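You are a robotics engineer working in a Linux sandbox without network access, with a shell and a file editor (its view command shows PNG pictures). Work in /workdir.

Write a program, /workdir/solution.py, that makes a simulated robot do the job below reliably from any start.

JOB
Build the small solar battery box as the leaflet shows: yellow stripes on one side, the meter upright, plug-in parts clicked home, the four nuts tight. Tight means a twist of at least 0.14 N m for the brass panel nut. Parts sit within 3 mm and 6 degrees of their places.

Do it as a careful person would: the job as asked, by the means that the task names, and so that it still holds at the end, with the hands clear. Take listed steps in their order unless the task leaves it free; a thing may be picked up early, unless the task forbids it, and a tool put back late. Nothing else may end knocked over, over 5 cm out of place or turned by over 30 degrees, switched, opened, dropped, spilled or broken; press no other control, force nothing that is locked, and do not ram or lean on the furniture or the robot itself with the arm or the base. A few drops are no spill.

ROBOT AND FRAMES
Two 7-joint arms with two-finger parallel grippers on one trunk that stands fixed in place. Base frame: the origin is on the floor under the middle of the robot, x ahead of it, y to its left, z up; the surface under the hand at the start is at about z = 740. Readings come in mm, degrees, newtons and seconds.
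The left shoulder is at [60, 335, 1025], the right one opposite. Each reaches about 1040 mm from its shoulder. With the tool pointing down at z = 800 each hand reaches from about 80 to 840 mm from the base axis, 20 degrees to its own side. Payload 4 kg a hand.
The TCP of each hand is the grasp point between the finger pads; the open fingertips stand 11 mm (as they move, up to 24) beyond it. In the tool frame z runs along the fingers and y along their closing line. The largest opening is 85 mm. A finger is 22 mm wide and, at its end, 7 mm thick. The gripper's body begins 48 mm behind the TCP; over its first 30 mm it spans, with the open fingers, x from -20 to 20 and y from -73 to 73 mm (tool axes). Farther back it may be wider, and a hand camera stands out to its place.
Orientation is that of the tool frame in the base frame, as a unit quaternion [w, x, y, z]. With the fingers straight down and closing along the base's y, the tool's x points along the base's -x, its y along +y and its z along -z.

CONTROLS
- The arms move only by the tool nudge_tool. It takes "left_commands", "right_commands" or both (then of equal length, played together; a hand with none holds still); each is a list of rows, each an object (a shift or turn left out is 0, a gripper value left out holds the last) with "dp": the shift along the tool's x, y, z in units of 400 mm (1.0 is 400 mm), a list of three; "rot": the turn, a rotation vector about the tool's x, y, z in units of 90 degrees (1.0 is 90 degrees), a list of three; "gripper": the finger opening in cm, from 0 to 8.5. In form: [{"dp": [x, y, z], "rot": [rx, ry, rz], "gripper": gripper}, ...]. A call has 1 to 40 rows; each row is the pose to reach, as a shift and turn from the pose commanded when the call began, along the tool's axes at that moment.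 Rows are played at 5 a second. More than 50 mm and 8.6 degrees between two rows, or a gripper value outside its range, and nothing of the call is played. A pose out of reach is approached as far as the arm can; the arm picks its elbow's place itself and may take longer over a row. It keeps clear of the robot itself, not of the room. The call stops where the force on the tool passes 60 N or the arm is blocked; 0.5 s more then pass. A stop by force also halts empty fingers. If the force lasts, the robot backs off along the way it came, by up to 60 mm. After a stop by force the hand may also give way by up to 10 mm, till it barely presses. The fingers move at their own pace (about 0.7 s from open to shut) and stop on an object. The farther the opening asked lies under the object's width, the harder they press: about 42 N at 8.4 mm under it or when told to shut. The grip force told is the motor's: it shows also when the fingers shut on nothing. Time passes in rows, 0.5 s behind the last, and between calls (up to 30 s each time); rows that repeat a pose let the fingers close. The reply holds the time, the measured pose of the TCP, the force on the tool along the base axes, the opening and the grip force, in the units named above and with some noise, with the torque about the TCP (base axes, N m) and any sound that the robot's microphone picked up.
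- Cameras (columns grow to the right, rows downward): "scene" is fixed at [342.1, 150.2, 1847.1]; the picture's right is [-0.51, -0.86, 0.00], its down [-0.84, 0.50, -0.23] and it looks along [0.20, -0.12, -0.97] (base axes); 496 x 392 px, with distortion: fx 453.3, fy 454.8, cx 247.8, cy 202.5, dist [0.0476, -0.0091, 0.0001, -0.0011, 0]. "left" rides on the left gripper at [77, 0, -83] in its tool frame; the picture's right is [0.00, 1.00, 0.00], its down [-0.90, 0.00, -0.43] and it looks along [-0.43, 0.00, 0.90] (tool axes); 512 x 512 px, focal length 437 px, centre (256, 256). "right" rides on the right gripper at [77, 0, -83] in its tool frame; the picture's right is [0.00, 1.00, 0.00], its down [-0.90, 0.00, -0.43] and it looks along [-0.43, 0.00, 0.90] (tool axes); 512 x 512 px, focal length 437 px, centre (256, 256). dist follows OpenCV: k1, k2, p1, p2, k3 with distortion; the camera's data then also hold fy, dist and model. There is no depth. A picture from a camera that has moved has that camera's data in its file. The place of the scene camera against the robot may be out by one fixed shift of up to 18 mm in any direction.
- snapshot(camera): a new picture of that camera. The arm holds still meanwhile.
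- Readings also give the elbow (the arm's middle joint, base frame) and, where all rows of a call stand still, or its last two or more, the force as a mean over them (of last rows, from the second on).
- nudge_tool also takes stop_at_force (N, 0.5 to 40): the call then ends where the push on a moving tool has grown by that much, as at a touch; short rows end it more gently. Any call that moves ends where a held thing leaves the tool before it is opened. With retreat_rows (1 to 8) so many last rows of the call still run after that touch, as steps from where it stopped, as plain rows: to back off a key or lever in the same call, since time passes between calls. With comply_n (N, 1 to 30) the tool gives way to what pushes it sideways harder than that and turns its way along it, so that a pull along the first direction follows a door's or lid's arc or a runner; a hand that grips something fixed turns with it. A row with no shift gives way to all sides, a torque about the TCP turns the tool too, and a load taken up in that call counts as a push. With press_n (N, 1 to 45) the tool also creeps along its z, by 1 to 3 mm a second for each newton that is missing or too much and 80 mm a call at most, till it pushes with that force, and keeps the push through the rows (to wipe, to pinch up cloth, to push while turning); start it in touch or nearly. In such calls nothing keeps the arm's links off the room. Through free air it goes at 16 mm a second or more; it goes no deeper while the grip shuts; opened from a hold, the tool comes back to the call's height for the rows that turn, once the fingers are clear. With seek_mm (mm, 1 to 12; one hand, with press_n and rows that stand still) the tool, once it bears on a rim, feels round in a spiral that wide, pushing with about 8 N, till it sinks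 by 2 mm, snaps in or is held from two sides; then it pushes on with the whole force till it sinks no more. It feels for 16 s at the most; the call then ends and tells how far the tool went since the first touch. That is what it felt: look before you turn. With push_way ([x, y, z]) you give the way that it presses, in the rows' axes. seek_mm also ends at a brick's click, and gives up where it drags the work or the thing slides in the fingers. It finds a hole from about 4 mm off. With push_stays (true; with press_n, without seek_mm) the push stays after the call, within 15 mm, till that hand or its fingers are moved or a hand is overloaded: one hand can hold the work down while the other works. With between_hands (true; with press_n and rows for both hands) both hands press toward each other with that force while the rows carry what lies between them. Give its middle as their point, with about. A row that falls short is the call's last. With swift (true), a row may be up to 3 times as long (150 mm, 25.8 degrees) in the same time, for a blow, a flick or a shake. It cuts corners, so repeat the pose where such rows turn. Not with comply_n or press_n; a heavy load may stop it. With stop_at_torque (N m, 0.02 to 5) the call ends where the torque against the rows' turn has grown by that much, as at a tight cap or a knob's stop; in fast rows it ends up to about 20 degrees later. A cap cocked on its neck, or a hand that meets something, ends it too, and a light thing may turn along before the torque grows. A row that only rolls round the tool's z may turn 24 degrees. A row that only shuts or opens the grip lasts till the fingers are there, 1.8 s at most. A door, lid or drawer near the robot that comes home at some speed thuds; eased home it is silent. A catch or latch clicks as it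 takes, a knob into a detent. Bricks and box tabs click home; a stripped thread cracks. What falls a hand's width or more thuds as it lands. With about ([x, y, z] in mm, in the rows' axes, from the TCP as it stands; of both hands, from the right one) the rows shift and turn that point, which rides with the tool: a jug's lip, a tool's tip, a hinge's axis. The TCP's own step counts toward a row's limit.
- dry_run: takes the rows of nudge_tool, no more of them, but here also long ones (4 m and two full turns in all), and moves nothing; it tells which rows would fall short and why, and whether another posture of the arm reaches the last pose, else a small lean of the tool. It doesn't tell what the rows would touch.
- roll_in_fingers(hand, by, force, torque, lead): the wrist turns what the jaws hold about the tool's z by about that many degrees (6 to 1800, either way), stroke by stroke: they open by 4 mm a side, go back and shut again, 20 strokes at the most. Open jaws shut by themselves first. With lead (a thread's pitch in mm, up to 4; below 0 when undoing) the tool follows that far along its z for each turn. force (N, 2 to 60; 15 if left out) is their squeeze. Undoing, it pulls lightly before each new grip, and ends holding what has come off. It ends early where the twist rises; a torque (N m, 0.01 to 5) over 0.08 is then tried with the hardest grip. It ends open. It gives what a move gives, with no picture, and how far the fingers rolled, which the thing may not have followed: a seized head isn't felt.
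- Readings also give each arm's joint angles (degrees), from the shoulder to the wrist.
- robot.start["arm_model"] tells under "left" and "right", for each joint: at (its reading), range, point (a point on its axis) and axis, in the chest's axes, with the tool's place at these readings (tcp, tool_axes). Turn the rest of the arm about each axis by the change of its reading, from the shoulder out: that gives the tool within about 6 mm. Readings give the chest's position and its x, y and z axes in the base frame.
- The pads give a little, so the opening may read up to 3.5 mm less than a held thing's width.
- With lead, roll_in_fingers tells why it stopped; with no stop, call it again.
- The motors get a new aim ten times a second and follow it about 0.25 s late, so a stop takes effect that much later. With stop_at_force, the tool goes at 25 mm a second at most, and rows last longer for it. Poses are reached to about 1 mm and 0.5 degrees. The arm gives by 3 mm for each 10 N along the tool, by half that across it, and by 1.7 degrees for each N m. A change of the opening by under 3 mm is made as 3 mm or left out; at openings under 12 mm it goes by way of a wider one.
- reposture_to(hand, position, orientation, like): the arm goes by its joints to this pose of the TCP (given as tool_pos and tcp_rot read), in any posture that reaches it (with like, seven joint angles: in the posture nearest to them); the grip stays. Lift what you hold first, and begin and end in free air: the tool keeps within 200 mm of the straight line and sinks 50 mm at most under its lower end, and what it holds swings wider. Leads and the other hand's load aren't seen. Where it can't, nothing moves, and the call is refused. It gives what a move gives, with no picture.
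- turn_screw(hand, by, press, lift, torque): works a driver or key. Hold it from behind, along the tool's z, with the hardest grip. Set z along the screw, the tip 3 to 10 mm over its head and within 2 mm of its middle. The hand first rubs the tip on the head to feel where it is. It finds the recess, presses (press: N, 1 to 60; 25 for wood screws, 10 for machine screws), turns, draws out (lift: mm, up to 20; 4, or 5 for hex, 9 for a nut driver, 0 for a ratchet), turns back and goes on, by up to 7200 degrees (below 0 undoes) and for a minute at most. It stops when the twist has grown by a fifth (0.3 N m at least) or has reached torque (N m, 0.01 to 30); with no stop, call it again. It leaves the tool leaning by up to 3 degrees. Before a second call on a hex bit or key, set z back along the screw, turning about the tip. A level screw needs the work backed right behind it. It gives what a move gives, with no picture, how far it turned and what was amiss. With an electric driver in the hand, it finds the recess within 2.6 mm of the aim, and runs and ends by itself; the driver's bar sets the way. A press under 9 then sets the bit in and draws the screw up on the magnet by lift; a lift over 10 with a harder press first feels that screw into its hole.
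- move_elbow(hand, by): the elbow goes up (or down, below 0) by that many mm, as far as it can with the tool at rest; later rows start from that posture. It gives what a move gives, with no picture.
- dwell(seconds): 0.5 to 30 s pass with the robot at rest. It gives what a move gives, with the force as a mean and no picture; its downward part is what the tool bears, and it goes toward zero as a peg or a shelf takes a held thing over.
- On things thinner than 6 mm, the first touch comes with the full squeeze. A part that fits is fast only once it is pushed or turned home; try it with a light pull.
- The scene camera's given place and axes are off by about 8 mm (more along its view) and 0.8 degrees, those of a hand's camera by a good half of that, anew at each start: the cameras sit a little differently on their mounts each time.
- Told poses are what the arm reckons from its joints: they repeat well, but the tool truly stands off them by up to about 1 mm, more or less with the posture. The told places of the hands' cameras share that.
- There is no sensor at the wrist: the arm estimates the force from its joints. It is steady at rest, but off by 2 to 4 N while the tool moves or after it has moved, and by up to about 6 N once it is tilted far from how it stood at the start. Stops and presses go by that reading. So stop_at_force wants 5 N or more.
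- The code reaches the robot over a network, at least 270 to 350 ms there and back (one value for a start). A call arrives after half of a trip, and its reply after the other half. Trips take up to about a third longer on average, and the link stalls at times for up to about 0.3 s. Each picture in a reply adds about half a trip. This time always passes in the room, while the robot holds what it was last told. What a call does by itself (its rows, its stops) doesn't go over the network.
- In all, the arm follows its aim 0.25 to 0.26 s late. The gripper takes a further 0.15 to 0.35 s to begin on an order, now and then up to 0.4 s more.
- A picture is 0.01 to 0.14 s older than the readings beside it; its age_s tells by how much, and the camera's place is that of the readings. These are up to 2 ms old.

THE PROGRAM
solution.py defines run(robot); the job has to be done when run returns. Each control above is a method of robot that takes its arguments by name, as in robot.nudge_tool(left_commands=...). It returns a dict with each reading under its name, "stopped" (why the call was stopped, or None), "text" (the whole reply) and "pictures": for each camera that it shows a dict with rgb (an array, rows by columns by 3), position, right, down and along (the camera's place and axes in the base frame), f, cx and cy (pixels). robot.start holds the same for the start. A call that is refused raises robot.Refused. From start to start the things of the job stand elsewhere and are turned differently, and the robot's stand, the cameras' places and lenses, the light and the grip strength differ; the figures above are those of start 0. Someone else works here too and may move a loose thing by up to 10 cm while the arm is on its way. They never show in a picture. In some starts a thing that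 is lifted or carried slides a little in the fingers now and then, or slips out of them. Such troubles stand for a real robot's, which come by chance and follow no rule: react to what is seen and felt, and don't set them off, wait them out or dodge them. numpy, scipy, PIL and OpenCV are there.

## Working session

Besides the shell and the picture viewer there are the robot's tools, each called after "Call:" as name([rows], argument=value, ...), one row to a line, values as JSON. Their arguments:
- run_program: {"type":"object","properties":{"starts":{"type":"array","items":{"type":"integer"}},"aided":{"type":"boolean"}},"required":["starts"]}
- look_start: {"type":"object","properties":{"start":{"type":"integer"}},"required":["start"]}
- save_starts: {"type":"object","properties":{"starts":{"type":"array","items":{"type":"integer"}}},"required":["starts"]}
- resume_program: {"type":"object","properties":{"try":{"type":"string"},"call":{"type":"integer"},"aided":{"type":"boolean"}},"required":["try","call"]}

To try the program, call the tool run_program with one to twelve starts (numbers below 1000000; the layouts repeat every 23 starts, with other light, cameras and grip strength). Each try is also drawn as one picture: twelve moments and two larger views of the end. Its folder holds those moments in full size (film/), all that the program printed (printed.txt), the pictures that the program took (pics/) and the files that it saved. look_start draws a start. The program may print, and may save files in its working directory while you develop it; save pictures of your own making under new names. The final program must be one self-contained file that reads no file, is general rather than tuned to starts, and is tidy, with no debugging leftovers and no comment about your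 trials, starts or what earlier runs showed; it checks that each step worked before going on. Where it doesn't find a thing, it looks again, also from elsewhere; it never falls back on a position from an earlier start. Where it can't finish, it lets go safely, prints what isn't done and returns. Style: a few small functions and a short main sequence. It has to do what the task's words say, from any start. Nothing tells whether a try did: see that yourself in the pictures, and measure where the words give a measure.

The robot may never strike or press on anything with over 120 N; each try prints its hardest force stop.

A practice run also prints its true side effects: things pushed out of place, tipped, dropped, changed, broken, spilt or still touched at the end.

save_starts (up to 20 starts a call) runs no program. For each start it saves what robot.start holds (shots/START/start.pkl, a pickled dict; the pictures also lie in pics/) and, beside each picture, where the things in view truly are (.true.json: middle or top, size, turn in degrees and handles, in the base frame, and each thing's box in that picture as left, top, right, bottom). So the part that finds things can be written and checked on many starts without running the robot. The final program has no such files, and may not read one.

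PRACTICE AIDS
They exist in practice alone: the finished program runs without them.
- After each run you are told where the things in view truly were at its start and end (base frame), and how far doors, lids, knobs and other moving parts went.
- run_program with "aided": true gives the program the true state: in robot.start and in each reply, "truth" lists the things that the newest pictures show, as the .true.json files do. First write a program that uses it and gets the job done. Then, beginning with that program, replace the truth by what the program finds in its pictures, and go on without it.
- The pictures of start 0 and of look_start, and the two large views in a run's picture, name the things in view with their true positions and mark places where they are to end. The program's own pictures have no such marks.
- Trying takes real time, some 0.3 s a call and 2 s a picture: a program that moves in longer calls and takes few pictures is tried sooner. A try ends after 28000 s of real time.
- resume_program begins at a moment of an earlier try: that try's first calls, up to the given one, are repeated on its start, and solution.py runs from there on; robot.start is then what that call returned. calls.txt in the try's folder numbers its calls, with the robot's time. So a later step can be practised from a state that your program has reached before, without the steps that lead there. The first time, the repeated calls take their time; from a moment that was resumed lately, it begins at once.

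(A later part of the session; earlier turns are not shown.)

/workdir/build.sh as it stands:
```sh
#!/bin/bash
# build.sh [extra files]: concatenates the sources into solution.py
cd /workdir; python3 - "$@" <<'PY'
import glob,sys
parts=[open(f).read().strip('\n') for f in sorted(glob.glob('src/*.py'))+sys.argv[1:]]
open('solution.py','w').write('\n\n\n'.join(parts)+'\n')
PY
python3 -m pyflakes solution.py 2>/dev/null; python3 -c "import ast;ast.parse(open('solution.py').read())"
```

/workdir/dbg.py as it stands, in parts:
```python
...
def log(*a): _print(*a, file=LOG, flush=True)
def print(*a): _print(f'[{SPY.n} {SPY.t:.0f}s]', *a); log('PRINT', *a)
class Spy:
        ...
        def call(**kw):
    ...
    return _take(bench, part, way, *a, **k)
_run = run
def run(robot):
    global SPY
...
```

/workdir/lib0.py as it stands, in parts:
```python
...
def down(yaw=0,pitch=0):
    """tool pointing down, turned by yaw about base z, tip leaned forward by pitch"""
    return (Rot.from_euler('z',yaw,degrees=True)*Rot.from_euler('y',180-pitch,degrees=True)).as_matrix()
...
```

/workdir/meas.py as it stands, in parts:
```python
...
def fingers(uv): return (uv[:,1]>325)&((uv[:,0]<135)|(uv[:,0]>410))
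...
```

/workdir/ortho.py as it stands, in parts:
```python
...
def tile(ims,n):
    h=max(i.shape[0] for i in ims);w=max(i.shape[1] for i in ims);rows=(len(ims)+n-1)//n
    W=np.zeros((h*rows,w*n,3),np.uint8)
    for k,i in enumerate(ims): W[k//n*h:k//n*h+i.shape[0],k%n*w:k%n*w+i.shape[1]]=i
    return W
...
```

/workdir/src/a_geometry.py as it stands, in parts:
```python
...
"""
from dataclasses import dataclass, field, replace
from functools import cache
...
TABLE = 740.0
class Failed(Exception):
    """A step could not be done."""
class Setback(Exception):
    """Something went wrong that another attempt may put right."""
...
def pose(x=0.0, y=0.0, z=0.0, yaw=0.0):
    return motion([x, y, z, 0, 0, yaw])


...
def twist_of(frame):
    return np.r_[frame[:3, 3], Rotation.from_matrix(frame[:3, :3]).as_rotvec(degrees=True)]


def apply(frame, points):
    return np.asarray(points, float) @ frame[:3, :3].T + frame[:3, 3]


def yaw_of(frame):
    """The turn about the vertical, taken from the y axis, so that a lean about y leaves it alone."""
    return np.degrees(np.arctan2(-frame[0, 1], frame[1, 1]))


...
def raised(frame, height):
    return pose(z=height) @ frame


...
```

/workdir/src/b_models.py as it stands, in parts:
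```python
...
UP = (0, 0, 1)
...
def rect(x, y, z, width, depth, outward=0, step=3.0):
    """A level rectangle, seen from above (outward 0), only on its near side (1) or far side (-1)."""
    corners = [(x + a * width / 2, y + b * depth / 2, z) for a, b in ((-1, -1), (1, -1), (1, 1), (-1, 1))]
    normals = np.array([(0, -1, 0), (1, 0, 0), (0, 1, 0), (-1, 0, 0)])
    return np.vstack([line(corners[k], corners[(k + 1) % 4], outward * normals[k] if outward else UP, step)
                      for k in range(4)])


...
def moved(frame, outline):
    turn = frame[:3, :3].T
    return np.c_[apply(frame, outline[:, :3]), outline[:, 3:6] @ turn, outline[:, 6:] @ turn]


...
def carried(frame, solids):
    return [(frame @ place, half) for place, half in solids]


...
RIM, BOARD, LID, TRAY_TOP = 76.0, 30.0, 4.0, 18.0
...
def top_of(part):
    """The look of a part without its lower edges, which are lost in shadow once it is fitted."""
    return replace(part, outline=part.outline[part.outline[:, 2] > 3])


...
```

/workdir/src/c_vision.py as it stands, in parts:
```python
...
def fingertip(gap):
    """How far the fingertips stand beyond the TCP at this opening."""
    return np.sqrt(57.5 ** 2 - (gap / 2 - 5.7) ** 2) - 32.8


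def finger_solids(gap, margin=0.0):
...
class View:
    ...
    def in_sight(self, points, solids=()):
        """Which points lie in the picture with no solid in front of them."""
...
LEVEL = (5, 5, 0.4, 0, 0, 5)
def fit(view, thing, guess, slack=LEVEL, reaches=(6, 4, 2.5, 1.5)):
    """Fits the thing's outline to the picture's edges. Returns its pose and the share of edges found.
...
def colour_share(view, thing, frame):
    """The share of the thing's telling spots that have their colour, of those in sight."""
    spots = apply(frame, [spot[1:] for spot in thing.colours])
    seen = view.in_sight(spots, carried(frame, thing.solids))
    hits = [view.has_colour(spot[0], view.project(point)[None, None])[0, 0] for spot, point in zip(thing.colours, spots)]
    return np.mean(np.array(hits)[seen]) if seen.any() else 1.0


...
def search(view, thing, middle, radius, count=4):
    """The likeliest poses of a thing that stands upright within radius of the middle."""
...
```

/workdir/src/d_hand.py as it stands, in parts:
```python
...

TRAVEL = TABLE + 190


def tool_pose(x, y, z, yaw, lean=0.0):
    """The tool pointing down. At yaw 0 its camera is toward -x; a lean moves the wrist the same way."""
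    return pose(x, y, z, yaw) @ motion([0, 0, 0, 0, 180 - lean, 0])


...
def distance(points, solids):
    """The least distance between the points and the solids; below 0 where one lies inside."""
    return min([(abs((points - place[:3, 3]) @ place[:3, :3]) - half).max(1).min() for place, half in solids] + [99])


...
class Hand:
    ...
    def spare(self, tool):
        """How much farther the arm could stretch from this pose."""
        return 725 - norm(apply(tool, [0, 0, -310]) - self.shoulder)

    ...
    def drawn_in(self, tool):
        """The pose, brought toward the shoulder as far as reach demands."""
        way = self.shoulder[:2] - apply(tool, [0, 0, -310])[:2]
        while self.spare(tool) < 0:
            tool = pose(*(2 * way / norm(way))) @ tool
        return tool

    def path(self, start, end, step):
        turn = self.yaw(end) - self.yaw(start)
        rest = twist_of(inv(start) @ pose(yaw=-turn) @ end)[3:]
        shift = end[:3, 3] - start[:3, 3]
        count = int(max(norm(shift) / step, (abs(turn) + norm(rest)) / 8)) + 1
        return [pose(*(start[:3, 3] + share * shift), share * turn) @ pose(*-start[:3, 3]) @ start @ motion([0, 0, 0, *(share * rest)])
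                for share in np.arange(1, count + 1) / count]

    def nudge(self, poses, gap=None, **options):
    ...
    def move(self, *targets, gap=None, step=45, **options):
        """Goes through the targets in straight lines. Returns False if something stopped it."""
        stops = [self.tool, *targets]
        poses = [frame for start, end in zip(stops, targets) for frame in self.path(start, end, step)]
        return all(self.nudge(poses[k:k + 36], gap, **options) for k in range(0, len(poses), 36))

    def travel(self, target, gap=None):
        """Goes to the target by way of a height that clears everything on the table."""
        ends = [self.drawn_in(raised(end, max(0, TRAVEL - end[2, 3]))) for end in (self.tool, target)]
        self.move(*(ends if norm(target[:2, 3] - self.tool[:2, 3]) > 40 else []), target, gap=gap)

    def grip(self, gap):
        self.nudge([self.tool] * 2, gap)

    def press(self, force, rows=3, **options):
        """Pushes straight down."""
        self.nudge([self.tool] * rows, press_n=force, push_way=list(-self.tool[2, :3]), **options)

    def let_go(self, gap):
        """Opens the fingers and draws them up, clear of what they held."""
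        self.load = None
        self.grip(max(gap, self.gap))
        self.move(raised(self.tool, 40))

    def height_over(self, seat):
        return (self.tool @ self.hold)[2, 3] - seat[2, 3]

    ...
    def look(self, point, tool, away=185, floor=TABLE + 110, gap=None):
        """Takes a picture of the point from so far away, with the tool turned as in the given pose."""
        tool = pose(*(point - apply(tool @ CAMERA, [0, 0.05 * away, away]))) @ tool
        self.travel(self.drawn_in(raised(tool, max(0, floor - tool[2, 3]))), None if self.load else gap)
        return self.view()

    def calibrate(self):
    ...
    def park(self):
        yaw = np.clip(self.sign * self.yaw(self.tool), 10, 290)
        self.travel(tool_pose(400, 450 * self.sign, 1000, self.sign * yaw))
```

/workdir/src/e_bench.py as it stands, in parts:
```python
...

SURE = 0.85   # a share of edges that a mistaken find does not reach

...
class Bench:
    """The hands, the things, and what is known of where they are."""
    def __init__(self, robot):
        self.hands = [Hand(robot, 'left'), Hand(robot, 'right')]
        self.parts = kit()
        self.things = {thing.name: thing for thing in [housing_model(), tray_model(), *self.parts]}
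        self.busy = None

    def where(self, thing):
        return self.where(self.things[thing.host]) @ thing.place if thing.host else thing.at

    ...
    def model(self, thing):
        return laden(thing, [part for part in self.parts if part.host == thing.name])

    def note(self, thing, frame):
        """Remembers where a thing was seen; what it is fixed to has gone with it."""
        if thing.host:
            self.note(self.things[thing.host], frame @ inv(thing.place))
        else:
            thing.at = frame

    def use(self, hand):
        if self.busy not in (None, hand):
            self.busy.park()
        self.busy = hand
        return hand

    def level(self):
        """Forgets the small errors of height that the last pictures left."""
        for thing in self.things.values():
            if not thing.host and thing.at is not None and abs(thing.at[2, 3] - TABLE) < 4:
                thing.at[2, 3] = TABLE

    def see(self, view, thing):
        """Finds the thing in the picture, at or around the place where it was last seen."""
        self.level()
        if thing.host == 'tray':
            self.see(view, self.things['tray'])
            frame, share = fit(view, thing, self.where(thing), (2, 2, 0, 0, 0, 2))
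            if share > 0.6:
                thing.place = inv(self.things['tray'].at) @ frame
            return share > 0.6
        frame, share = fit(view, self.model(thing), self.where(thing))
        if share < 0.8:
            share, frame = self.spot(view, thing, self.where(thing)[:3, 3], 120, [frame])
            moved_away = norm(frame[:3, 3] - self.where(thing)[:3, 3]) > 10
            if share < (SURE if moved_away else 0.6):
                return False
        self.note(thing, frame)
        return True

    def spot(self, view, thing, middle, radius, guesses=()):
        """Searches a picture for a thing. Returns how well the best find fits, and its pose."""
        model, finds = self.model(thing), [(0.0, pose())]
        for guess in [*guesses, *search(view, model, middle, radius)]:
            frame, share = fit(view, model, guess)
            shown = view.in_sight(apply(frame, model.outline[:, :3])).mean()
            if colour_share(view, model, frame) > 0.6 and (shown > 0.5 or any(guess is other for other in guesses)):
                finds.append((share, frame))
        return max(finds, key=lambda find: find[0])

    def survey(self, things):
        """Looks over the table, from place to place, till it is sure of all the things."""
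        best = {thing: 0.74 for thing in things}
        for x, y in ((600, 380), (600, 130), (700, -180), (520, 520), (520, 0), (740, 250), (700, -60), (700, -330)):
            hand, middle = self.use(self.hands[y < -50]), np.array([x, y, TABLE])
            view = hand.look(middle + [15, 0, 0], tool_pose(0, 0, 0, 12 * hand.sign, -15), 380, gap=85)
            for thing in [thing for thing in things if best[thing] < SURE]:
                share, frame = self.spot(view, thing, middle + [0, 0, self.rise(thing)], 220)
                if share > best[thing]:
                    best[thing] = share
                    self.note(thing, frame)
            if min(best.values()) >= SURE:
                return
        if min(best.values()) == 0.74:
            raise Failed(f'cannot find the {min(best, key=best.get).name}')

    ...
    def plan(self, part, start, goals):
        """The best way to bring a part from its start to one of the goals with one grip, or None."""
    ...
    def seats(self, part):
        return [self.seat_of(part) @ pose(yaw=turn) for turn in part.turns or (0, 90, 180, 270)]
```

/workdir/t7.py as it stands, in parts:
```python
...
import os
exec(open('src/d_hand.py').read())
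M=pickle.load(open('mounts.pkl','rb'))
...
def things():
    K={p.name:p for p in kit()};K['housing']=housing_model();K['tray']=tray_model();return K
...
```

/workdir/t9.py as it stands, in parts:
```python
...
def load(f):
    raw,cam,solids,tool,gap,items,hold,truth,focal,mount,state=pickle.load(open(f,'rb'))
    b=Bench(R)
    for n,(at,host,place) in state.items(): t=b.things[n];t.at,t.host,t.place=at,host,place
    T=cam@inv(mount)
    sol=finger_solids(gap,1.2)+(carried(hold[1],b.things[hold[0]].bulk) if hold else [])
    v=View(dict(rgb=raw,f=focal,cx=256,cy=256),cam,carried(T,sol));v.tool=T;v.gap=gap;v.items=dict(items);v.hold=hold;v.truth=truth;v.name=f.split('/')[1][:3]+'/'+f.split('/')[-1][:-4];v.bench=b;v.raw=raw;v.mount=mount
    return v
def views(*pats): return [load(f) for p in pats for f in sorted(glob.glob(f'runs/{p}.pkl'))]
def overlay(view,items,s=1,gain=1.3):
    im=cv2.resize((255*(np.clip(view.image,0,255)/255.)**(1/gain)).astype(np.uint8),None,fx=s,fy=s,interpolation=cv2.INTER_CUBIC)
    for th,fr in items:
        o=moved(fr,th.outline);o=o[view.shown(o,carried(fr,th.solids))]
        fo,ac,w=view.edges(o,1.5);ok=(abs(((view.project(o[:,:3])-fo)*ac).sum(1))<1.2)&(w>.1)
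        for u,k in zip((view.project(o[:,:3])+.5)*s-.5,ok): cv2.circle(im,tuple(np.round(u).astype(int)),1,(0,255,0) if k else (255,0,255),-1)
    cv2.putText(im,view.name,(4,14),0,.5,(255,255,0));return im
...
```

View /workdir/pics/m.png

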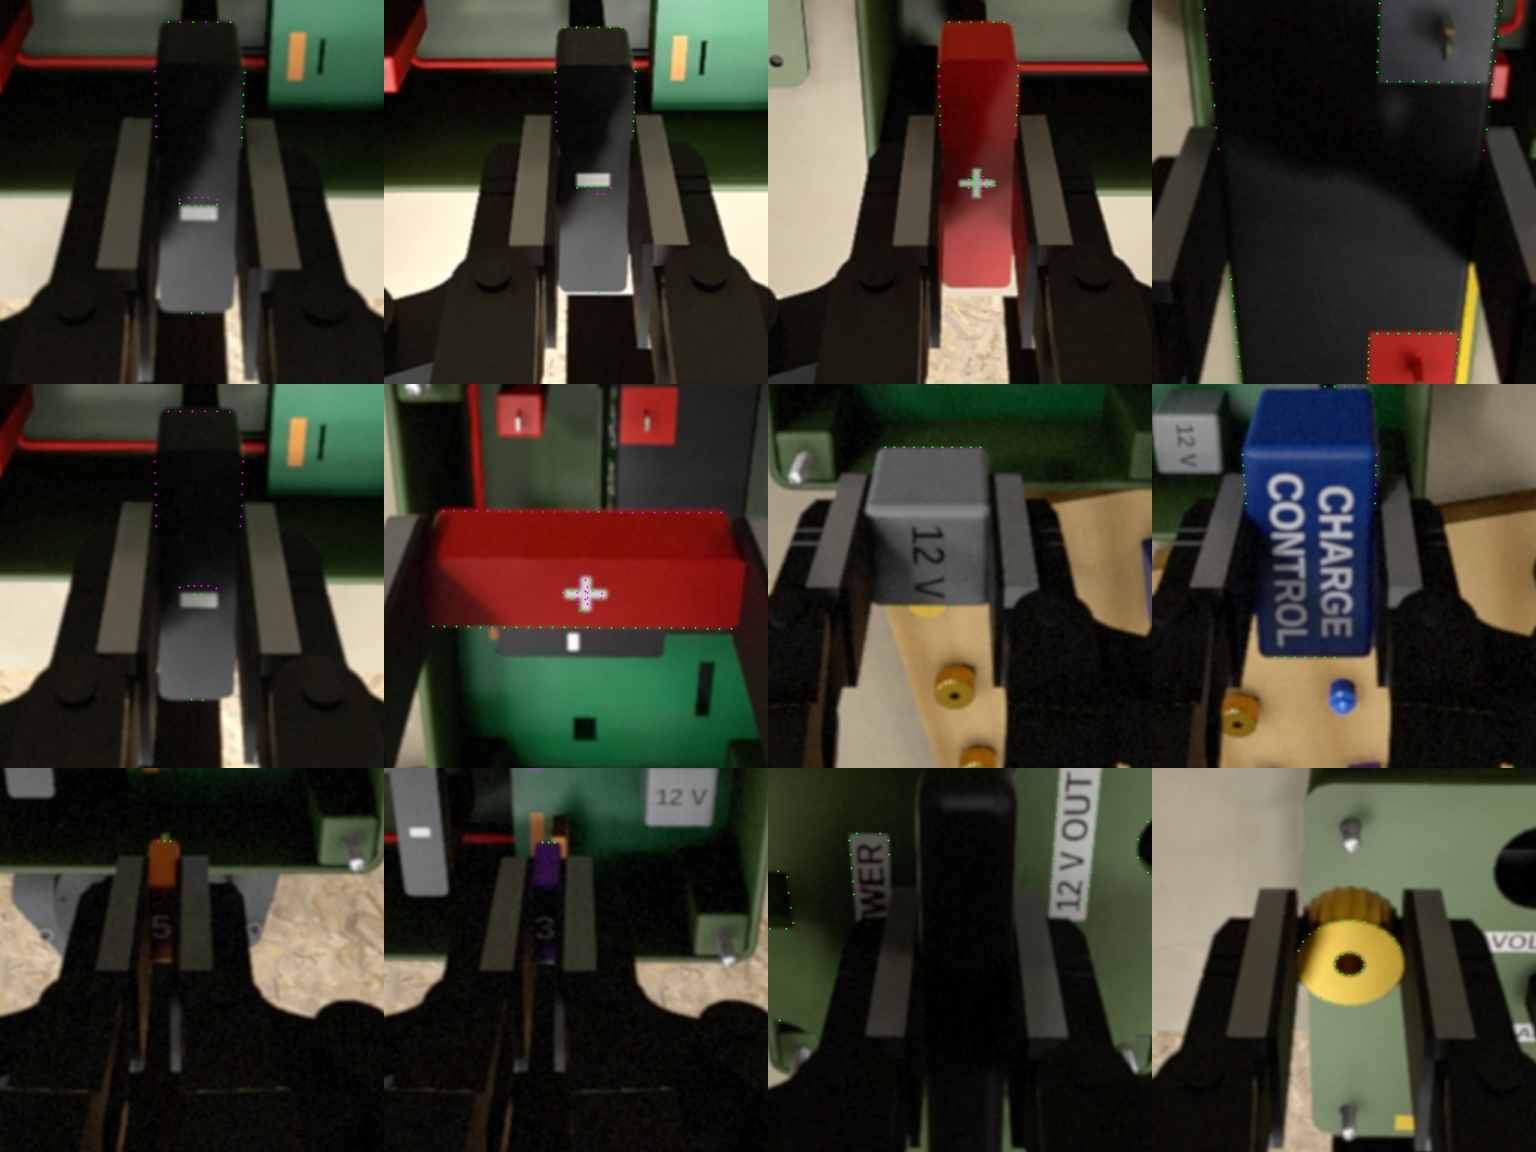

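```bash
cd /workdir && cat sheet.py; cat > t13.py <<'E'
from t9 import *
vs=views('020_start5/047*','020_start5/050*','020_start5/053*','020_start5/064*')
ims=[]
for v in vs:
    n='panel' if 'panel' in v.items else 'tray'
    m=v.bench.model(v.bench.things[n])
    f,s=fit(v,m,v.items[n])
    g,s2=fit(v,m,f,(5,5,3,0,0,5));h,s3=fit(v,m,g,(5,5,3,2,2,5))
    print(v.name,s,s2,s3,twist_of(inv(f)@g),twist_of(inv(f)@h))
    ims.append(overlay(v,[(m,f)],1.2))
cv2.imwrite('pics/m.png',tile(ims,2)[...,::-1])
E
python3 t13.py
```

```text
import cv2,glob,sys,numpy as np
from ortho import tile
r=sys.argv[1];ims=[]
size=int(sys.argv[2])
for p in sys.argv[3:]:
    for f in sorted(glob.glob(f'runs/{r}/{p}*.jpg')):
        im=cv2.imread(f);im=(255*(im/255.)**.75).astype(np.uint8);im=cv2.resize(im,(size,size),interpolation=cv2.INTER_AREA);cv2.putText(im,f.split('/')[-1][:-4],(4,14),0,.5,(0,255,255));ims.append(im)
cv2.imwrite('pics/m.png',tile(ims,min(len(ims),1560//size)))
020/047_usb_socket 0.7362637362637363 0.9398907103825137 0.9344262295081968 [-0.35  0.69  1.26  0.    0.   -0.04] [-0.33  0.75  1.38  0.24 -0.03 -0.03]
020/050_usb_socket 0.9293478260869565 0.9293478260869565 0.9344262295081968 [-0.    0.02  0.04  0.    0.    0.  ] [-0.01  0.07  0.15  0.19  0.07 -0.05]
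020/053_rocker 0.5910931174089069 0.8734693877551021 0.8612244897959184 [-0.69  1.42  3.13  0.    0.    0.18] [-0.69  1.39  3.02  0.03 -0.21  0.26]
020/064_yellow_jack 0.946236559139785 0.9247311827956989 0.97 [ 0.   -0.    0.22  0.    0.    0.02] [ 0.05  0.06 -0.62  0.3  -0.07  0.03]
```

View /workdir/pics/m.png

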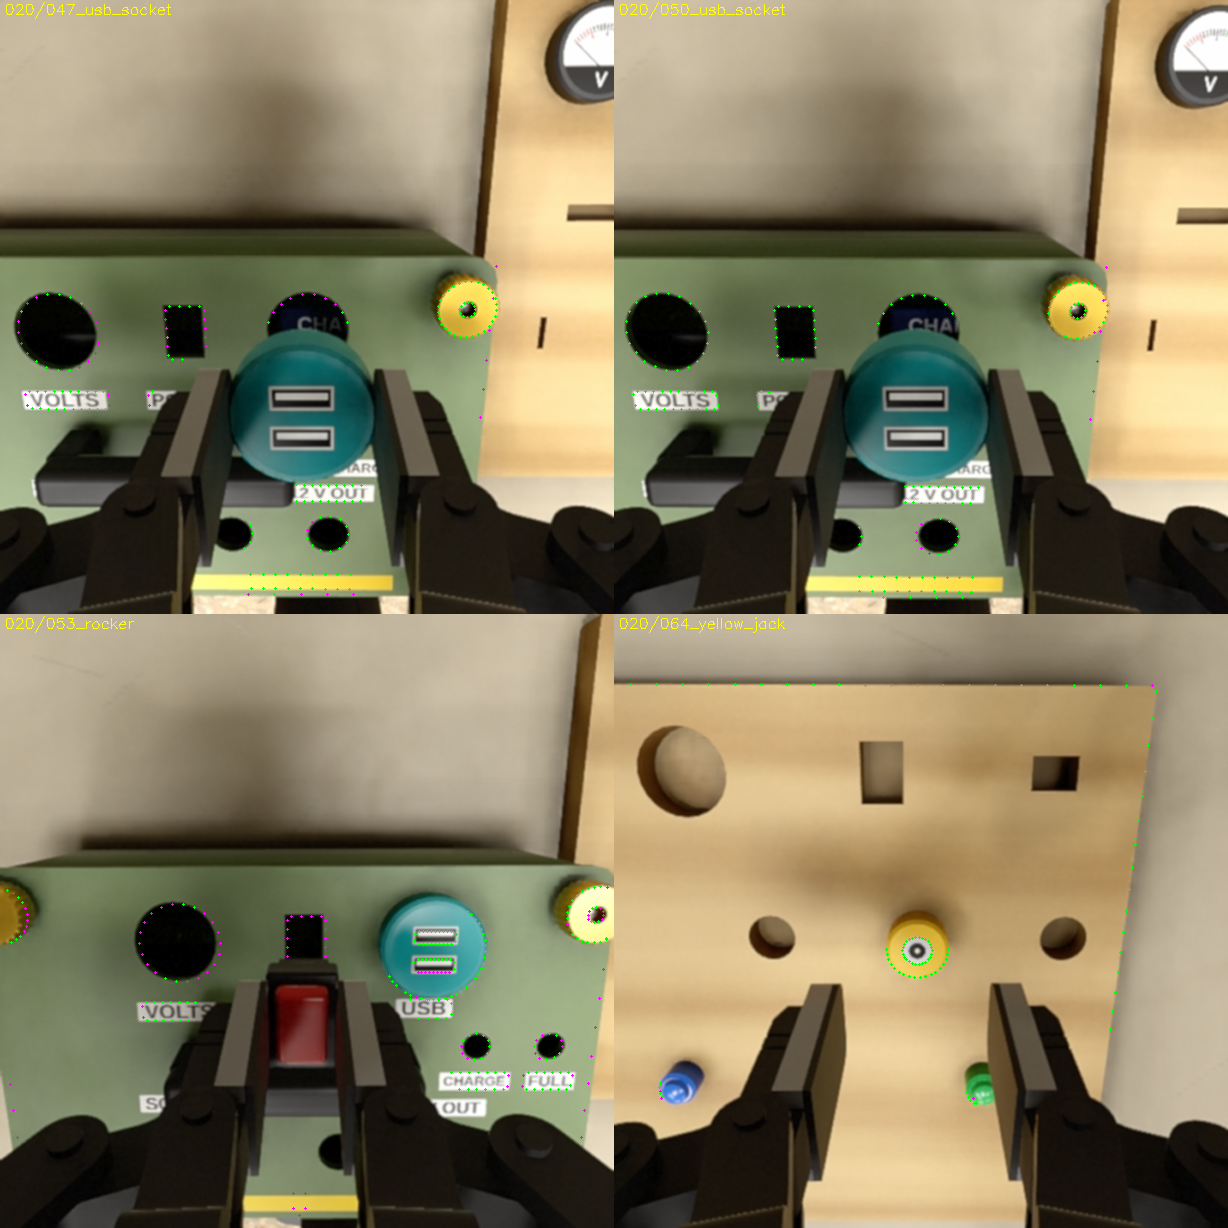

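```bash
cd /workdir && ls runs/020_start5/pics | tail -4; sed -n '268,270p;276,278p' runs/020_start5/calls.txt | cut -c1-250; python3 - <<'E'
from t9 import *
js=sorted(glob.glob('runs/020_start5/pics/*.json'))
print(open(js[-1]).read()[:600])
vs=views('020_start5/0*')
js=[j for j in js if 'true' not in j]
print(len(js),len(vs))
for j,v in zip(js[-len(vs):],vs):
    d=json.load(open(j))
    T=v.tool
    off=apply(inv(T),d['position'])-[77,0,-83]
    if abs(off).max()>0.7: print(v.name,j[-14:],off)
E
```

```text
432_right.json
432_right.png
439_right.json
439_right.png
268 1247.7 s nudge_tool
269 1248.1 s snapshot
270 1254.0 s nudge_tool
276 1277.0 s nudge_tool
277 1277.4 s snapshot
278 1279.1 s nudge_tool
{"position": [560.1, 206.3, 999.1], "right": [0.9805, 0.1964, -0.0018], "down": [0.1779, -0.8845, 0.4314], "along": [0.0832, -0.4233, -0.9021], "f": 437.3, "cx": 256.0, "cy": 256.0, "age_s": 0.126}
81 72
020/009_black_link /055_left.json [-0.87 -0.51 -0.33]
020/011_black_link /064_left.json [-1.78  0.06  1.32]
020/013_red_link /077_left.json [-0.74  0.01 -0.19]
020/014_red_link /080_left.json [-0.95 -0.49  0.02]
020/015_red_link /089_left.json [-0.84  0.49  0.95]
020/016_relay 100_right.json [-0.04 -0.08  0.98]
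020/017_relay 112_right.json [-0.73  0.58 -0.67]
020/019_controller /129_left.json [-0.55  1.01  0.37]
020/021_orange_fuse /144_left.json [-0.63 -0.86  0.35]
020/023_purple_fuse /159_left.json [-0.49 -0.41  0.76]
020/025_purple_fuse /173_left.json [-0.26  0.77  0.37]
020/026_panel /176_left.json [-0.7   0.46  1.1 ]
020/028_panel /183_left.json [-1.36  1.02  0.71]
020/029_panel /191_left.json [-0.85  0.11  0.27]
020/030_nut_1 /193_left.json [-0.77  0.55  0.03]
020/032_nut_1 /207_left.json [-0.79 -0.33 -0.38]
020/037_nut_2 248_right.json [ 0.77 -0.07 -0.93]
020/042_nut_4 /280_left.json [-1.06 -0.21  0.3 ]
020/044_nut_4 /293_left.json [-0.86 -0.36  0.08]
020/045_nut_4 /304_left.json [-0.82 -0.01  0.2 ]
020/047_usb_socket 314_right.json [0.33 1.04 2.28]
020/048_usb_socket /317_left.json [ 0.24  0.34 -0.86]
020/053_rocker 337_right.json [-0.74  1.03  2.51]
020/057_meter /361_left.json [-0.79 -0.49 -0.11]
020/058_white_jack 364_right.json [ 0.86 -0.17 -0.15]
020/063_black_jack 393_right.json [-0.36  0.89 -0.6 ]
020/065_yellow_jack 401_right.json [0.27 0.32 1.13]
020/068_blue_lamp 416_right.json [0.32 0.4  0.75]
020/071_green_lamp 432_right.json [-0.81  1.2   0.14]
```

```bash
cd /workdir
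python3 - <<'E'
s=open('src/d_hand.py').read()
s=s.replace('''        poses = [frame for start, end in zip(stops, targets) for frame in self.path(start, end, step)]
''','''        poses = [frame for start, end in zip(stops, targets) for frame in self.path(start, end, step)]
        poses += poses[-1:] * 2   # to let the arm settle
''')
s=s.replace('''    def let_go(self, gap):''','''    def roll(self, angle):
        """Screws what is between the fingers down. Returns whether the twist rose to its limit."""
        self.reading = self.robot.roll_in_fingers(hand=self.side, by=angle, force=15, torque=NUT_TWIST, lead=NUT_PITCH)
        return 'torque asked for' in (self.reading['stopped'] or '')

    def let_go(self, gap):''')
s=s.replace('''TRAVEL = TABLE + 190
''','''TRAVEL = TABLE + 190
NUT_TWIST, NUT_PITCH = 0.2, 0.8
''')
open('src/d_hand.py','w').write(s)

s=open('src/e_bench.py').read()
a=s.index("    def note(self");b=s.index("    def use(self")
s=s[:a]+'''    def note(self, thing, frame):
        """Remembers where a thing was seen; what it is fixed to has gone with it."""
        if thing.host == 'tray':
            thing.place = inv(self.things['tray'].at) @ frame
        elif thing.host:
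            self.note(self.things[thing.host], frame @ inv(thing.place))
        else:
            thing.at = frame

'''+s[b:]
a=s.index("    def see(self");b=s.index("    def survey(self")
s=s[:a]+'''    def see(self, view, thing):
        """Finds the thing in the picture, at or around the place where it was last seen."""
        self.level()
        slack, enough = LEVEL, 0.8
        if thing.host == 'tray' and self.see(view, self.things['tray']):
            slack, enough = (2, 2, 0, 0, 0, 2), 0.6
        last = self.where(thing)
        frame, share = fit(view, self.model(thing), last, slack)
        if share < enough:
            share, frame = self.spot(view, thing, last[:3, 3], 120, [frame])
            enough = 0.6 if norm(frame[:3, 3] - last[:3, 3]) < 10 else SURE
        if share >= enough:
            self.note(thing, frame)
        return share >= enough

    def spot(self, view, thing, middle, radius, guesses=()):
        """Searches a picture for a thing. Returns how well the best find fits, and its pose."""
        model, finds = self.model(thing), [(0.0, pose())]
        twins = [self.where(part) for part in self.parts if part is not thing and part.host == thing.host == 'tray']
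        for number, guess in enumerate([*guesses, *search(view, model, middle, radius)]):
            frame, share = fit(view, model, guess)
            shown = number < len(guesses) or view.in_sight(apply(frame, model.outline[:, :3])).mean() > 0.5
            vacant = all(norm(frame[:3, 3] - twin[:3, 3]) > 12 for twin in twins)
            if shown and vacant and colour_share(view, model, frame) > 0.6:
                finds.append((share, frame))
        return max(finds, key=lambda find: find[0])

'''+s[b:]
s=s.replace('''        self.busy = None
''','''        self.busy = None    # the hand that is over the table
        self.berth = None   # where the housing is to stand, once that has been chosen
''')
s=s.replace("best = {thing: 0.74 for thing in things}","best = dict.fromkeys(things, LIKELY)").replace("== 0.74:","== LIKELY:")
s=s.replace("SURE = 0.85   # a share of edges that a mistaken find does not reach","LIKELY, SURE = 0.74, 0.85   # shares of a thing's edges that make a find")
open('src/e_bench.py','w').write(s)
E
cat > src/f_steps.py <<'E'
# ---------------------------------------------------------------- the steps

def near(one, other, shift, turn=360):
    step = twist_of(inv(one) @ other)
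    return norm(step[:3]) < shift and norm(step[3:]) < turn


def behold(bench, hand, thing, point, tool, away=185, floor=TABLE + 110, gap=None):
    """Looks at a thing before the hand goes to it. Returns the picture, or None if the thing has been moved."""
    before = bench.where(thing)
    for farther in (0, 45):
        view = bench.use(hand).look(point, tool, away + farther, floor + farther, gap)
        if bench.see(view, thing):
            return view if near(before, bench.where(thing), 12, 8 if thing.turns else 360) else None
    bench.survey([bench.things['tray'] if thing.host == 'tray' else thing])
    return None


def take(bench, part, way):
    """Grips the part and lifts it."""
    hand, start = way.hand, bench.where(part)
    if not behold(bench, hand, part, apply(start, [0, 0, part.size[2]]), start @ way.grasp, gap=way.width + 12):
        raise Setback(f'the {part.name} is not where it was')
    target = bench.where(part) @ way.grasp
    hand.move(raised(target, part.size[2] + 15), raised(target, part.size[2] - part.tips + 6))
    if hand.move(target, stop_at_force=10) or hand.tool[2, 3] < target[2, 3] + 2:
        hand.grip(0)
    held = abs(hand.gap - way.width) < 3
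    hold = pose(*apply(inv(hand.tool), target[:3, 3]) * [1, 0, 1]) @ inv(way.grasp)
    if held and not part.host:
        start, share = fit(hand.view(), part, hand.tool @ hold, (3, 3, 0, 0, 0, 3))
        held, hold = share > 0.55, inv(hand.tool) @ start
    if not held:
        hand.let_go(way.width + 12)
        raise Setback(f'the fingers missed the {part.name}')
    hand.load, hand.hold, hand.width = part, hold, way.width
    hand.move(raised(hand.tool, 16), step=8)


def allow_for_slide(hand, view):
    """Measures whether the held part has slid down in the fingers."""
    view.solids, held = carried(hand.tool, finger_solids(hand.gap, 1.2)), hand.tool @ hand.hold
    fits = [fit(view, hand.load, raised(held, -slide), (0.15, 0.15, 3, 0.3, 0.3, 0.3)) for slide in (0, 3, 6, 9)]
    frame, share = max(fits, key=lambda result: result[1])
    if share > 0.6 and held[2, 3] - frame[2, 3] > 2:
        hand.hold = inv(hand.tool) @ frame


def lower(hand, seat):
    """Lowers the held part toward its seat till it bears on something."""
    target = seat @ inv(hand.hold)
    hand.move(hand.drawn_in(raised(target, hand.tool[2, 3] - target[2, 3] - 10)))
    if hand.move(raised(target, hand.load.peg + 6), stop_at_force=12):
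        hand.move(raised(target, -2), step=4, stop_at_force=7)


def push_home(hand, seat):
    """Pushes the held part into its seat, feeling for it if need be. Returns whether it went home."""
    part, hand.clicked = hand.load, False
    force = 25 if part.clicks else 10
    lower(hand, seat)
    if hand.height_over(seat) < part.peg + 5:
        hand.press(force, rows=6)
        if not hand.clicked and hand.height_over(seat) > part.peg - 3:
            hand.press(force, seek_mm=4)
        if part.clicks and not hand.clicked and abs(hand.height_over(seat)) < part.peg:
            hand.press(38, rows=6)
    return hand.clicked if part.clicks else -4 < hand.height_over(seat) < 2.5


def put(bench, hand, place):
    """Carries the held part to its place on its host and pushes it home. Returns whether that worked."""
    host = bench.things[hand.load.seat[0]]
    seat = bench.where(host) @ place
    tool, floor = seat @ inv(hand.hold), TABLE + 135 + inv(hand.hold)[2, 3]
    if hand.spare(tool) < -8:
        return False
    if hand.load.name == 'panel':   # it hides its host from the camera
        view = hand.look(seat[:3, 3], tool, floor=floor)
    else:
        view = behold(bench, hand, host, seat[:3, 3], tool, floor=floor)
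    if not view:
        return False
    allow_for_slide(hand, view)
    if push_home(hand, bench.where(host) @ place):
        return True
    hand.move(raised(hand.tool, 44))
    return False


def set_down(bench, hand):
    """Sets the held part down at the place noted for it, and lets go."""
    rest = bench.where(hand.load)
    bench.use(hand).travel(hand.drawn_in(raised(rest @ inv(hand.hold), 50)))
    lower(hand, rest)
    hand.let_go(hand.width + 5)


def turn_round(bench, part):
    """Stands the part on the tray in such a way that another grip can bring it to its seat."""
    for x, y, yaw in product((60, 0), (85, 27), (0, 90, 180, 270)):
        place = pose(x, y, TRAY_TOP + part.peg, yaw)
        rest = bench.things['tray'].at @ place
        way = bench.plan(part, bench.where(part), [rest])
        if way and bench.plan(part, rest, bench.seats(part)):
            take(bench, part, way)
            part.host, part.place = 'tray', place
            return set_down(bench, way.hand)
    raise Failed(f'the {part.name} is out of reach')


def choose_berth(bench):
    """A place for the housing, clear of other things, where the hands reach all of it."""
    housing = bench.things['housing']
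    others = [box for thing in bench.things.values() if not thing.host and thing is not housing
              for box in carried(thing.at, thing.bulk)]
    foot = rect(0, 0, 2, *housing.size[:2], step=10)[:, :3]

    def cost(shift):
        stops = [housing.at @ pose(*(share * np.array(shift))) for share in (0.25, 0.5, 0.75, 1)]
        rooms = [distance(apply(stop, foot), others) for stop in stops]
        return norm(shift) / 2 + max(0, stops[-1][0, 3] - 560) + 20 * max(0, 3 - min(rooms)) + 3 * max(0, 22 - rooms[-1])

    return housing.at @ pose(*min(product(range(-60, 61, 6), range(-90, 1, 6)), key=cost))


def draw_near(bench):
    """Slides the housing to its berth: by its front wall, or by the panel's handle once that is on."""
    housing, panel = bench.things['housing'], bench.things['panel']
    if bench.berth is None or near(housing.at, bench.berth, 20, 12):
        return
    thing, y, tips, width = (panel, 0, RIM + 20, 13) if panel.host else (housing, -68.5, RIM - 16, 3)
    grasp = tool_pose(0, y, tips + fingertip(width), 180)
    hand = max(bench.hands, key=lambda hand: hand.spare(housing.at @ grasp))
    if not behold(bench, hand, thing, apply(housing.at, [0, -10, tips - 30]), housing.at @ grasp, 230, gap=width + 17):
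        raise Setback('the housing is not where it was')
    hand.move(raised(housing.at @ grasp, 45), raised(housing.at @ grasp, 22))
    if hand.move(housing.at @ grasp, stop_at_force=10):
        hand.grip(0)
    held = -1 < hand.gap - width < 4
    if held:
        hand.move(bench.berth @ grasp, step=8)
        housing.at = bench.berth.copy()
    hand.let_go(width + 17)
    if not held:
        raise Setback('the fingers missed the housing')


def seated(bench, hand, part):
    """Whether a picture shows the part in its place."""
    for away in (185, 230):
        view = hand.look(apply(bench.where(part), [0, 0, part.size[2]]), hand.tool, away, gap=60)
        bench.see(view, part if part.name == 'panel' else bench.things[part.host])
        frame, share = fit(view, top_of(part), bench.where(part), (1, 1, 3, 0, 0, 2))
        if share > 0.6 and near(frame, bench.where(part), 3):
            return True
    return False


def install(bench, part):
    """Brings a part to its seat. A part that clicks has to be heard going home, the others are looked at."""
    draw_near(bench)
    host = bench.things[part.seat[0]]
    way = bench.plan(part, bench.where(part), bench.seats(part))
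    if way is None:
        turn_round(bench, part)
        way = bench.plan(part, bench.where(part), bench.seats(part))
    hand, place = way.hand, inv(bench.where(host)) @ way.goal
    if part.name == 'panel' and not behold(bench, hand, host, apply(host.at, [0, 0, BOARD]), way.goal @ way.grasp, 230):
        raise Setback('the housing is not where it was')
    take(bench, part, way)
    if not any(put(bench, hand, place) for _ in range(3)):
        set_down(bench, hand)
        raise Setback(f'the {part.name} did not go home')
    part.host, part.place = host.name, place
    hand.let_go(way.width + 5)
    if part.name in ('battery', 'panel') and not seated(bench, hand, part):
        part.at, part.host = bench.where(part), None
        raise Setback(f'the {part.name} does not sit right')


def tighten(bench, nut):
    """Runs a nut down its stud, and twists it till a fresh grip no longer turns it."""
    def grasp(yaw):
        return tool_pose(*apply(bench.where(panel), [*nut.seat[1:3], LID + 5 + fingertip(20)]), yaw)

    draw_near(bench)
    panel = bench.things['panel']
    hand = max(bench.hands, key=lambda hand: min(hand.spare(grasp(180)), 20) + (hand is bench.busy))
    if not behold(bench, hand, panel, bench.where(nut)[:3, 3], grasp(180), gap=32):
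        raise Setback('the box is not where it was')
    hand.move(raised(grasp(180), 34), raised(grasp(180), 20))
    tight = False
    for _ in range(6):
        if tight or hand.gap < 26 or not hand.move(grasp(yaw_of(hand.tool)), stop_at_force=10):
            break
        tight = hand.roll(1800) and hand.reading['fingers rolled'] < 60
    hand.let_go(30)
    nut.place[2, 3] = LID
    if not (tight and seated(bench, hand, nut)):
        raise Setback(f'{nut.name} is not tight')


def attempt(step, *arguments):
    for _ in range(6):
        try:
            return step(*arguments)
        except Setback as setback:
            print(f'{setback}; trying again')
    raise Failed('too many setbacks')


def withdraw(bench):
    """Puts down whatever is still held, and takes the hands away."""
    for hand in bench.hands:
        if hand.load:
            with suppress(Setback):
                set_down(bench, hand)
    bench.busy.park()


def run(robot):
    bench = Bench(robot)
    left_to_do = list(bench.parts)
    try:
        for hand in reversed(bench.hands):
            bench.use(hand).calibrate()
        bench.survey([thing for thing in bench.things.values() if not thing.host])
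        for part in bench.parts:
            if part.name == 'relay':
                bench.berth = choose_berth(bench)
            attempt(install, bench, part)
            if part.name.startswith('nut'):
                attempt(tighten, bench, part)
            left_to_do.remove(part)
        print('The battery box is built.')
    except (Failed, robot.Refused) as failure:
        print(f'Stopped: {failure}. Not done: {", ".join(part.name for part in left_to_do)}.')
    withdraw(bench)
E
sed -i 's/^from dataclasses import/from contextlib import suppress\nfrom dataclasses import/' src/a_geometry.py
python3 - <<'E'
s=open('dbg.py').read()
s=s.replace("_run = run\n",'''_ph = push_home
def push_home(hand, seat):
    r = _ph(hand, seat); log('PUT', hand.load.name, r, twist_of(inv(seat) @ hand.tool @ hand.hold)); return r
_cb = choose_berth
def choose_berth(bench):
    b = _cb(bench); log('PULL', twist_of(inv(bench.things['housing'].at) @ b)); return b
_seated = seated
def seated(bench, hand, part):
    r = _seated(bench, hand, part); log('CONFIRM', part.name, r); return r
_run = run
''')
open('dbg.py','w').write(s)
E
cat > x3.py <<'E'
def nut_truth(hand, nut, bench):
    hand.robot.snapshot(camera='scene'); t1 = SPY.truth
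    hand.robot.snapshot(camera=hand.side); p = bench.where(nut)[:2, 3]
    return [(t['name'][:13], t['yaw']) for t in list(t1) + list(SPY.truth) if ('nut' in t['name'] and norm(np.array(t['centre'][:2]) - p) < 10) or 'top panel' in t['name']]
_tighten = tighten
def tighten(bench, nut):
    _tighten(bench, nut)
    if nut.name not in ('nut 2', 'nut 3'): return
    hand = bench.busy
    g = tool_pose(*apply(bench.where(nut), [0, 0, 5 + fingertip(20)]), 180 * hand.sign + 40)
    hand.move(raised(g, 30), gap=30); hand.move(g, stop_at_force=10); hand.grip(0)
    log('EXP', nut.name, hand.side, nut_truth(hand, nut, bench))
    m0 = hand.robot.dwell(seconds=1)[hand.side + '_moment'][2]
    for k in range(14 if nut.name == 'nut 2' else 40):
        step = 0.5 if k < 8 else 2
        hand.nudge([hand.tool @ pose(yaw=step)] * 3)
        mz = hand.reading[hand.side + '_moment'][2] - m0
        log('EXP', k, round(yaw_of(hand.tool), 1), round(mz, 2), nut_truth(hand, nut, bench) if k % 4 == 3 else '', 'crack' if 'crack' in hand.reading['text'] else '')
        if abs(mz) > 0.9 or 'crack' in hand.reading['text']: break
    hand.let_go(30)
E
./build.sh dbg.py x3.py
```

```text
(no output)
```

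Call:
run_program(starts=[11], aided=true)

```text
start 11: the program ran to its end; ended at 1780 s after 510 calls; force stops 0; side effects: none; picture: runs/021_start11/film.png
truly, at the start (base frame, mm): green project housing middle [698.0, 121.0, 785.0], turned -78.0 degrees; small lead battery middle [495.0, 471.0, 769.0], turned 48.0 degrees; green top panel middle [665.0, 387.0, 757.0], turned -78.0 degrees; red terminal link middle [492.0, 324.0, 747.0], turned -117.0 degrees; black terminal link middle [541.0, 254.0, 747.0], turned -164.0 degrees; plug-in charge controller middle [726.0, -60.0, 768.0], turned -78.0 degrees; cut-off relay middle [826.0, -223.0, 766.0], turned -78.0 degrees; purple blade fuse middle [693.0, -170.0, 764.0], turned -78.0 degrees; orange blade fuse middle [667.0, -52.0, 764.0], turned -78.0 degrees; brass panel nut middle [615.0, -64.0, 765.0], turned -78.0 degrees; brass panel nut middle [627.0, -122.0, 765.0], turned -78.0 degrees; brass panel nut middle [640.0, -181.0, 765.0], turned -78.0 degrees; brass panel nut middle [652.0, -240.0, 765.0], turned -78.0 degrees; round volt meter middle [785.0, -32.0, 757.0], turned -78.0 degrees; teal usb insert middle [800.0, -101.0, 757.0], turned -78.0 degrees; red rocker insert middle [814.0, -166.0, 759.0], turned -78.0 degrees
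truly, at the end (base frame, mm): green project housing middle [609.0, 127.0, 785.0], turned -79.0 degrees; small lead battery middle [617.0, 169.0, 774.0], turned -79.0 degrees; green top panel middle [609.0, 126.0, 833.0], turned -79.0 degrees; brass panel nut middle [646.0, 233.0, 827.0], turned -108.0 degrees; brass panel nut middle [534.0, 211.0, 827.0], turned -17.0 degrees; brass panel nut middle [683.0, 43.0, 827.0], turned -120.0 degrees; brass panel nut middle [571.0, 21.0, 827.0], turned -107.0 degrees; round volt meter middle [644.0, 176.0, 820.0], turned -79.0 degrees; teal usb insert middle [661.0, 90.0, 820.0], turned -79.0 degrees; red rocker insert middle [653.0, 132.0, 821.0], turned -79.0 degrees; yellow jack insert middle [562.0, 158.0, 820.0], turned -78.0 degrees; black jack insert middle [573.0, 103.0, 820.0], turned 11.0 degrees; white jack insert middle [580.0, 66.0, 820.0], turned -79.0 degrees; green pilot lens middle [626.0, 62.0, 821.0], turned -15.0 degrees; blue pilot lens middle [631.0, 36.0, 821.0], turned -79.0 degrees; yellow patch lead middle [724.0, -455.0, 743.0]
[47 143s] the fingers missed the black link; trying again
[53 155s] the black link is not where it was; trying again
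[509 1776s] The battery box is built.
[510 1780s] real s 2232
```

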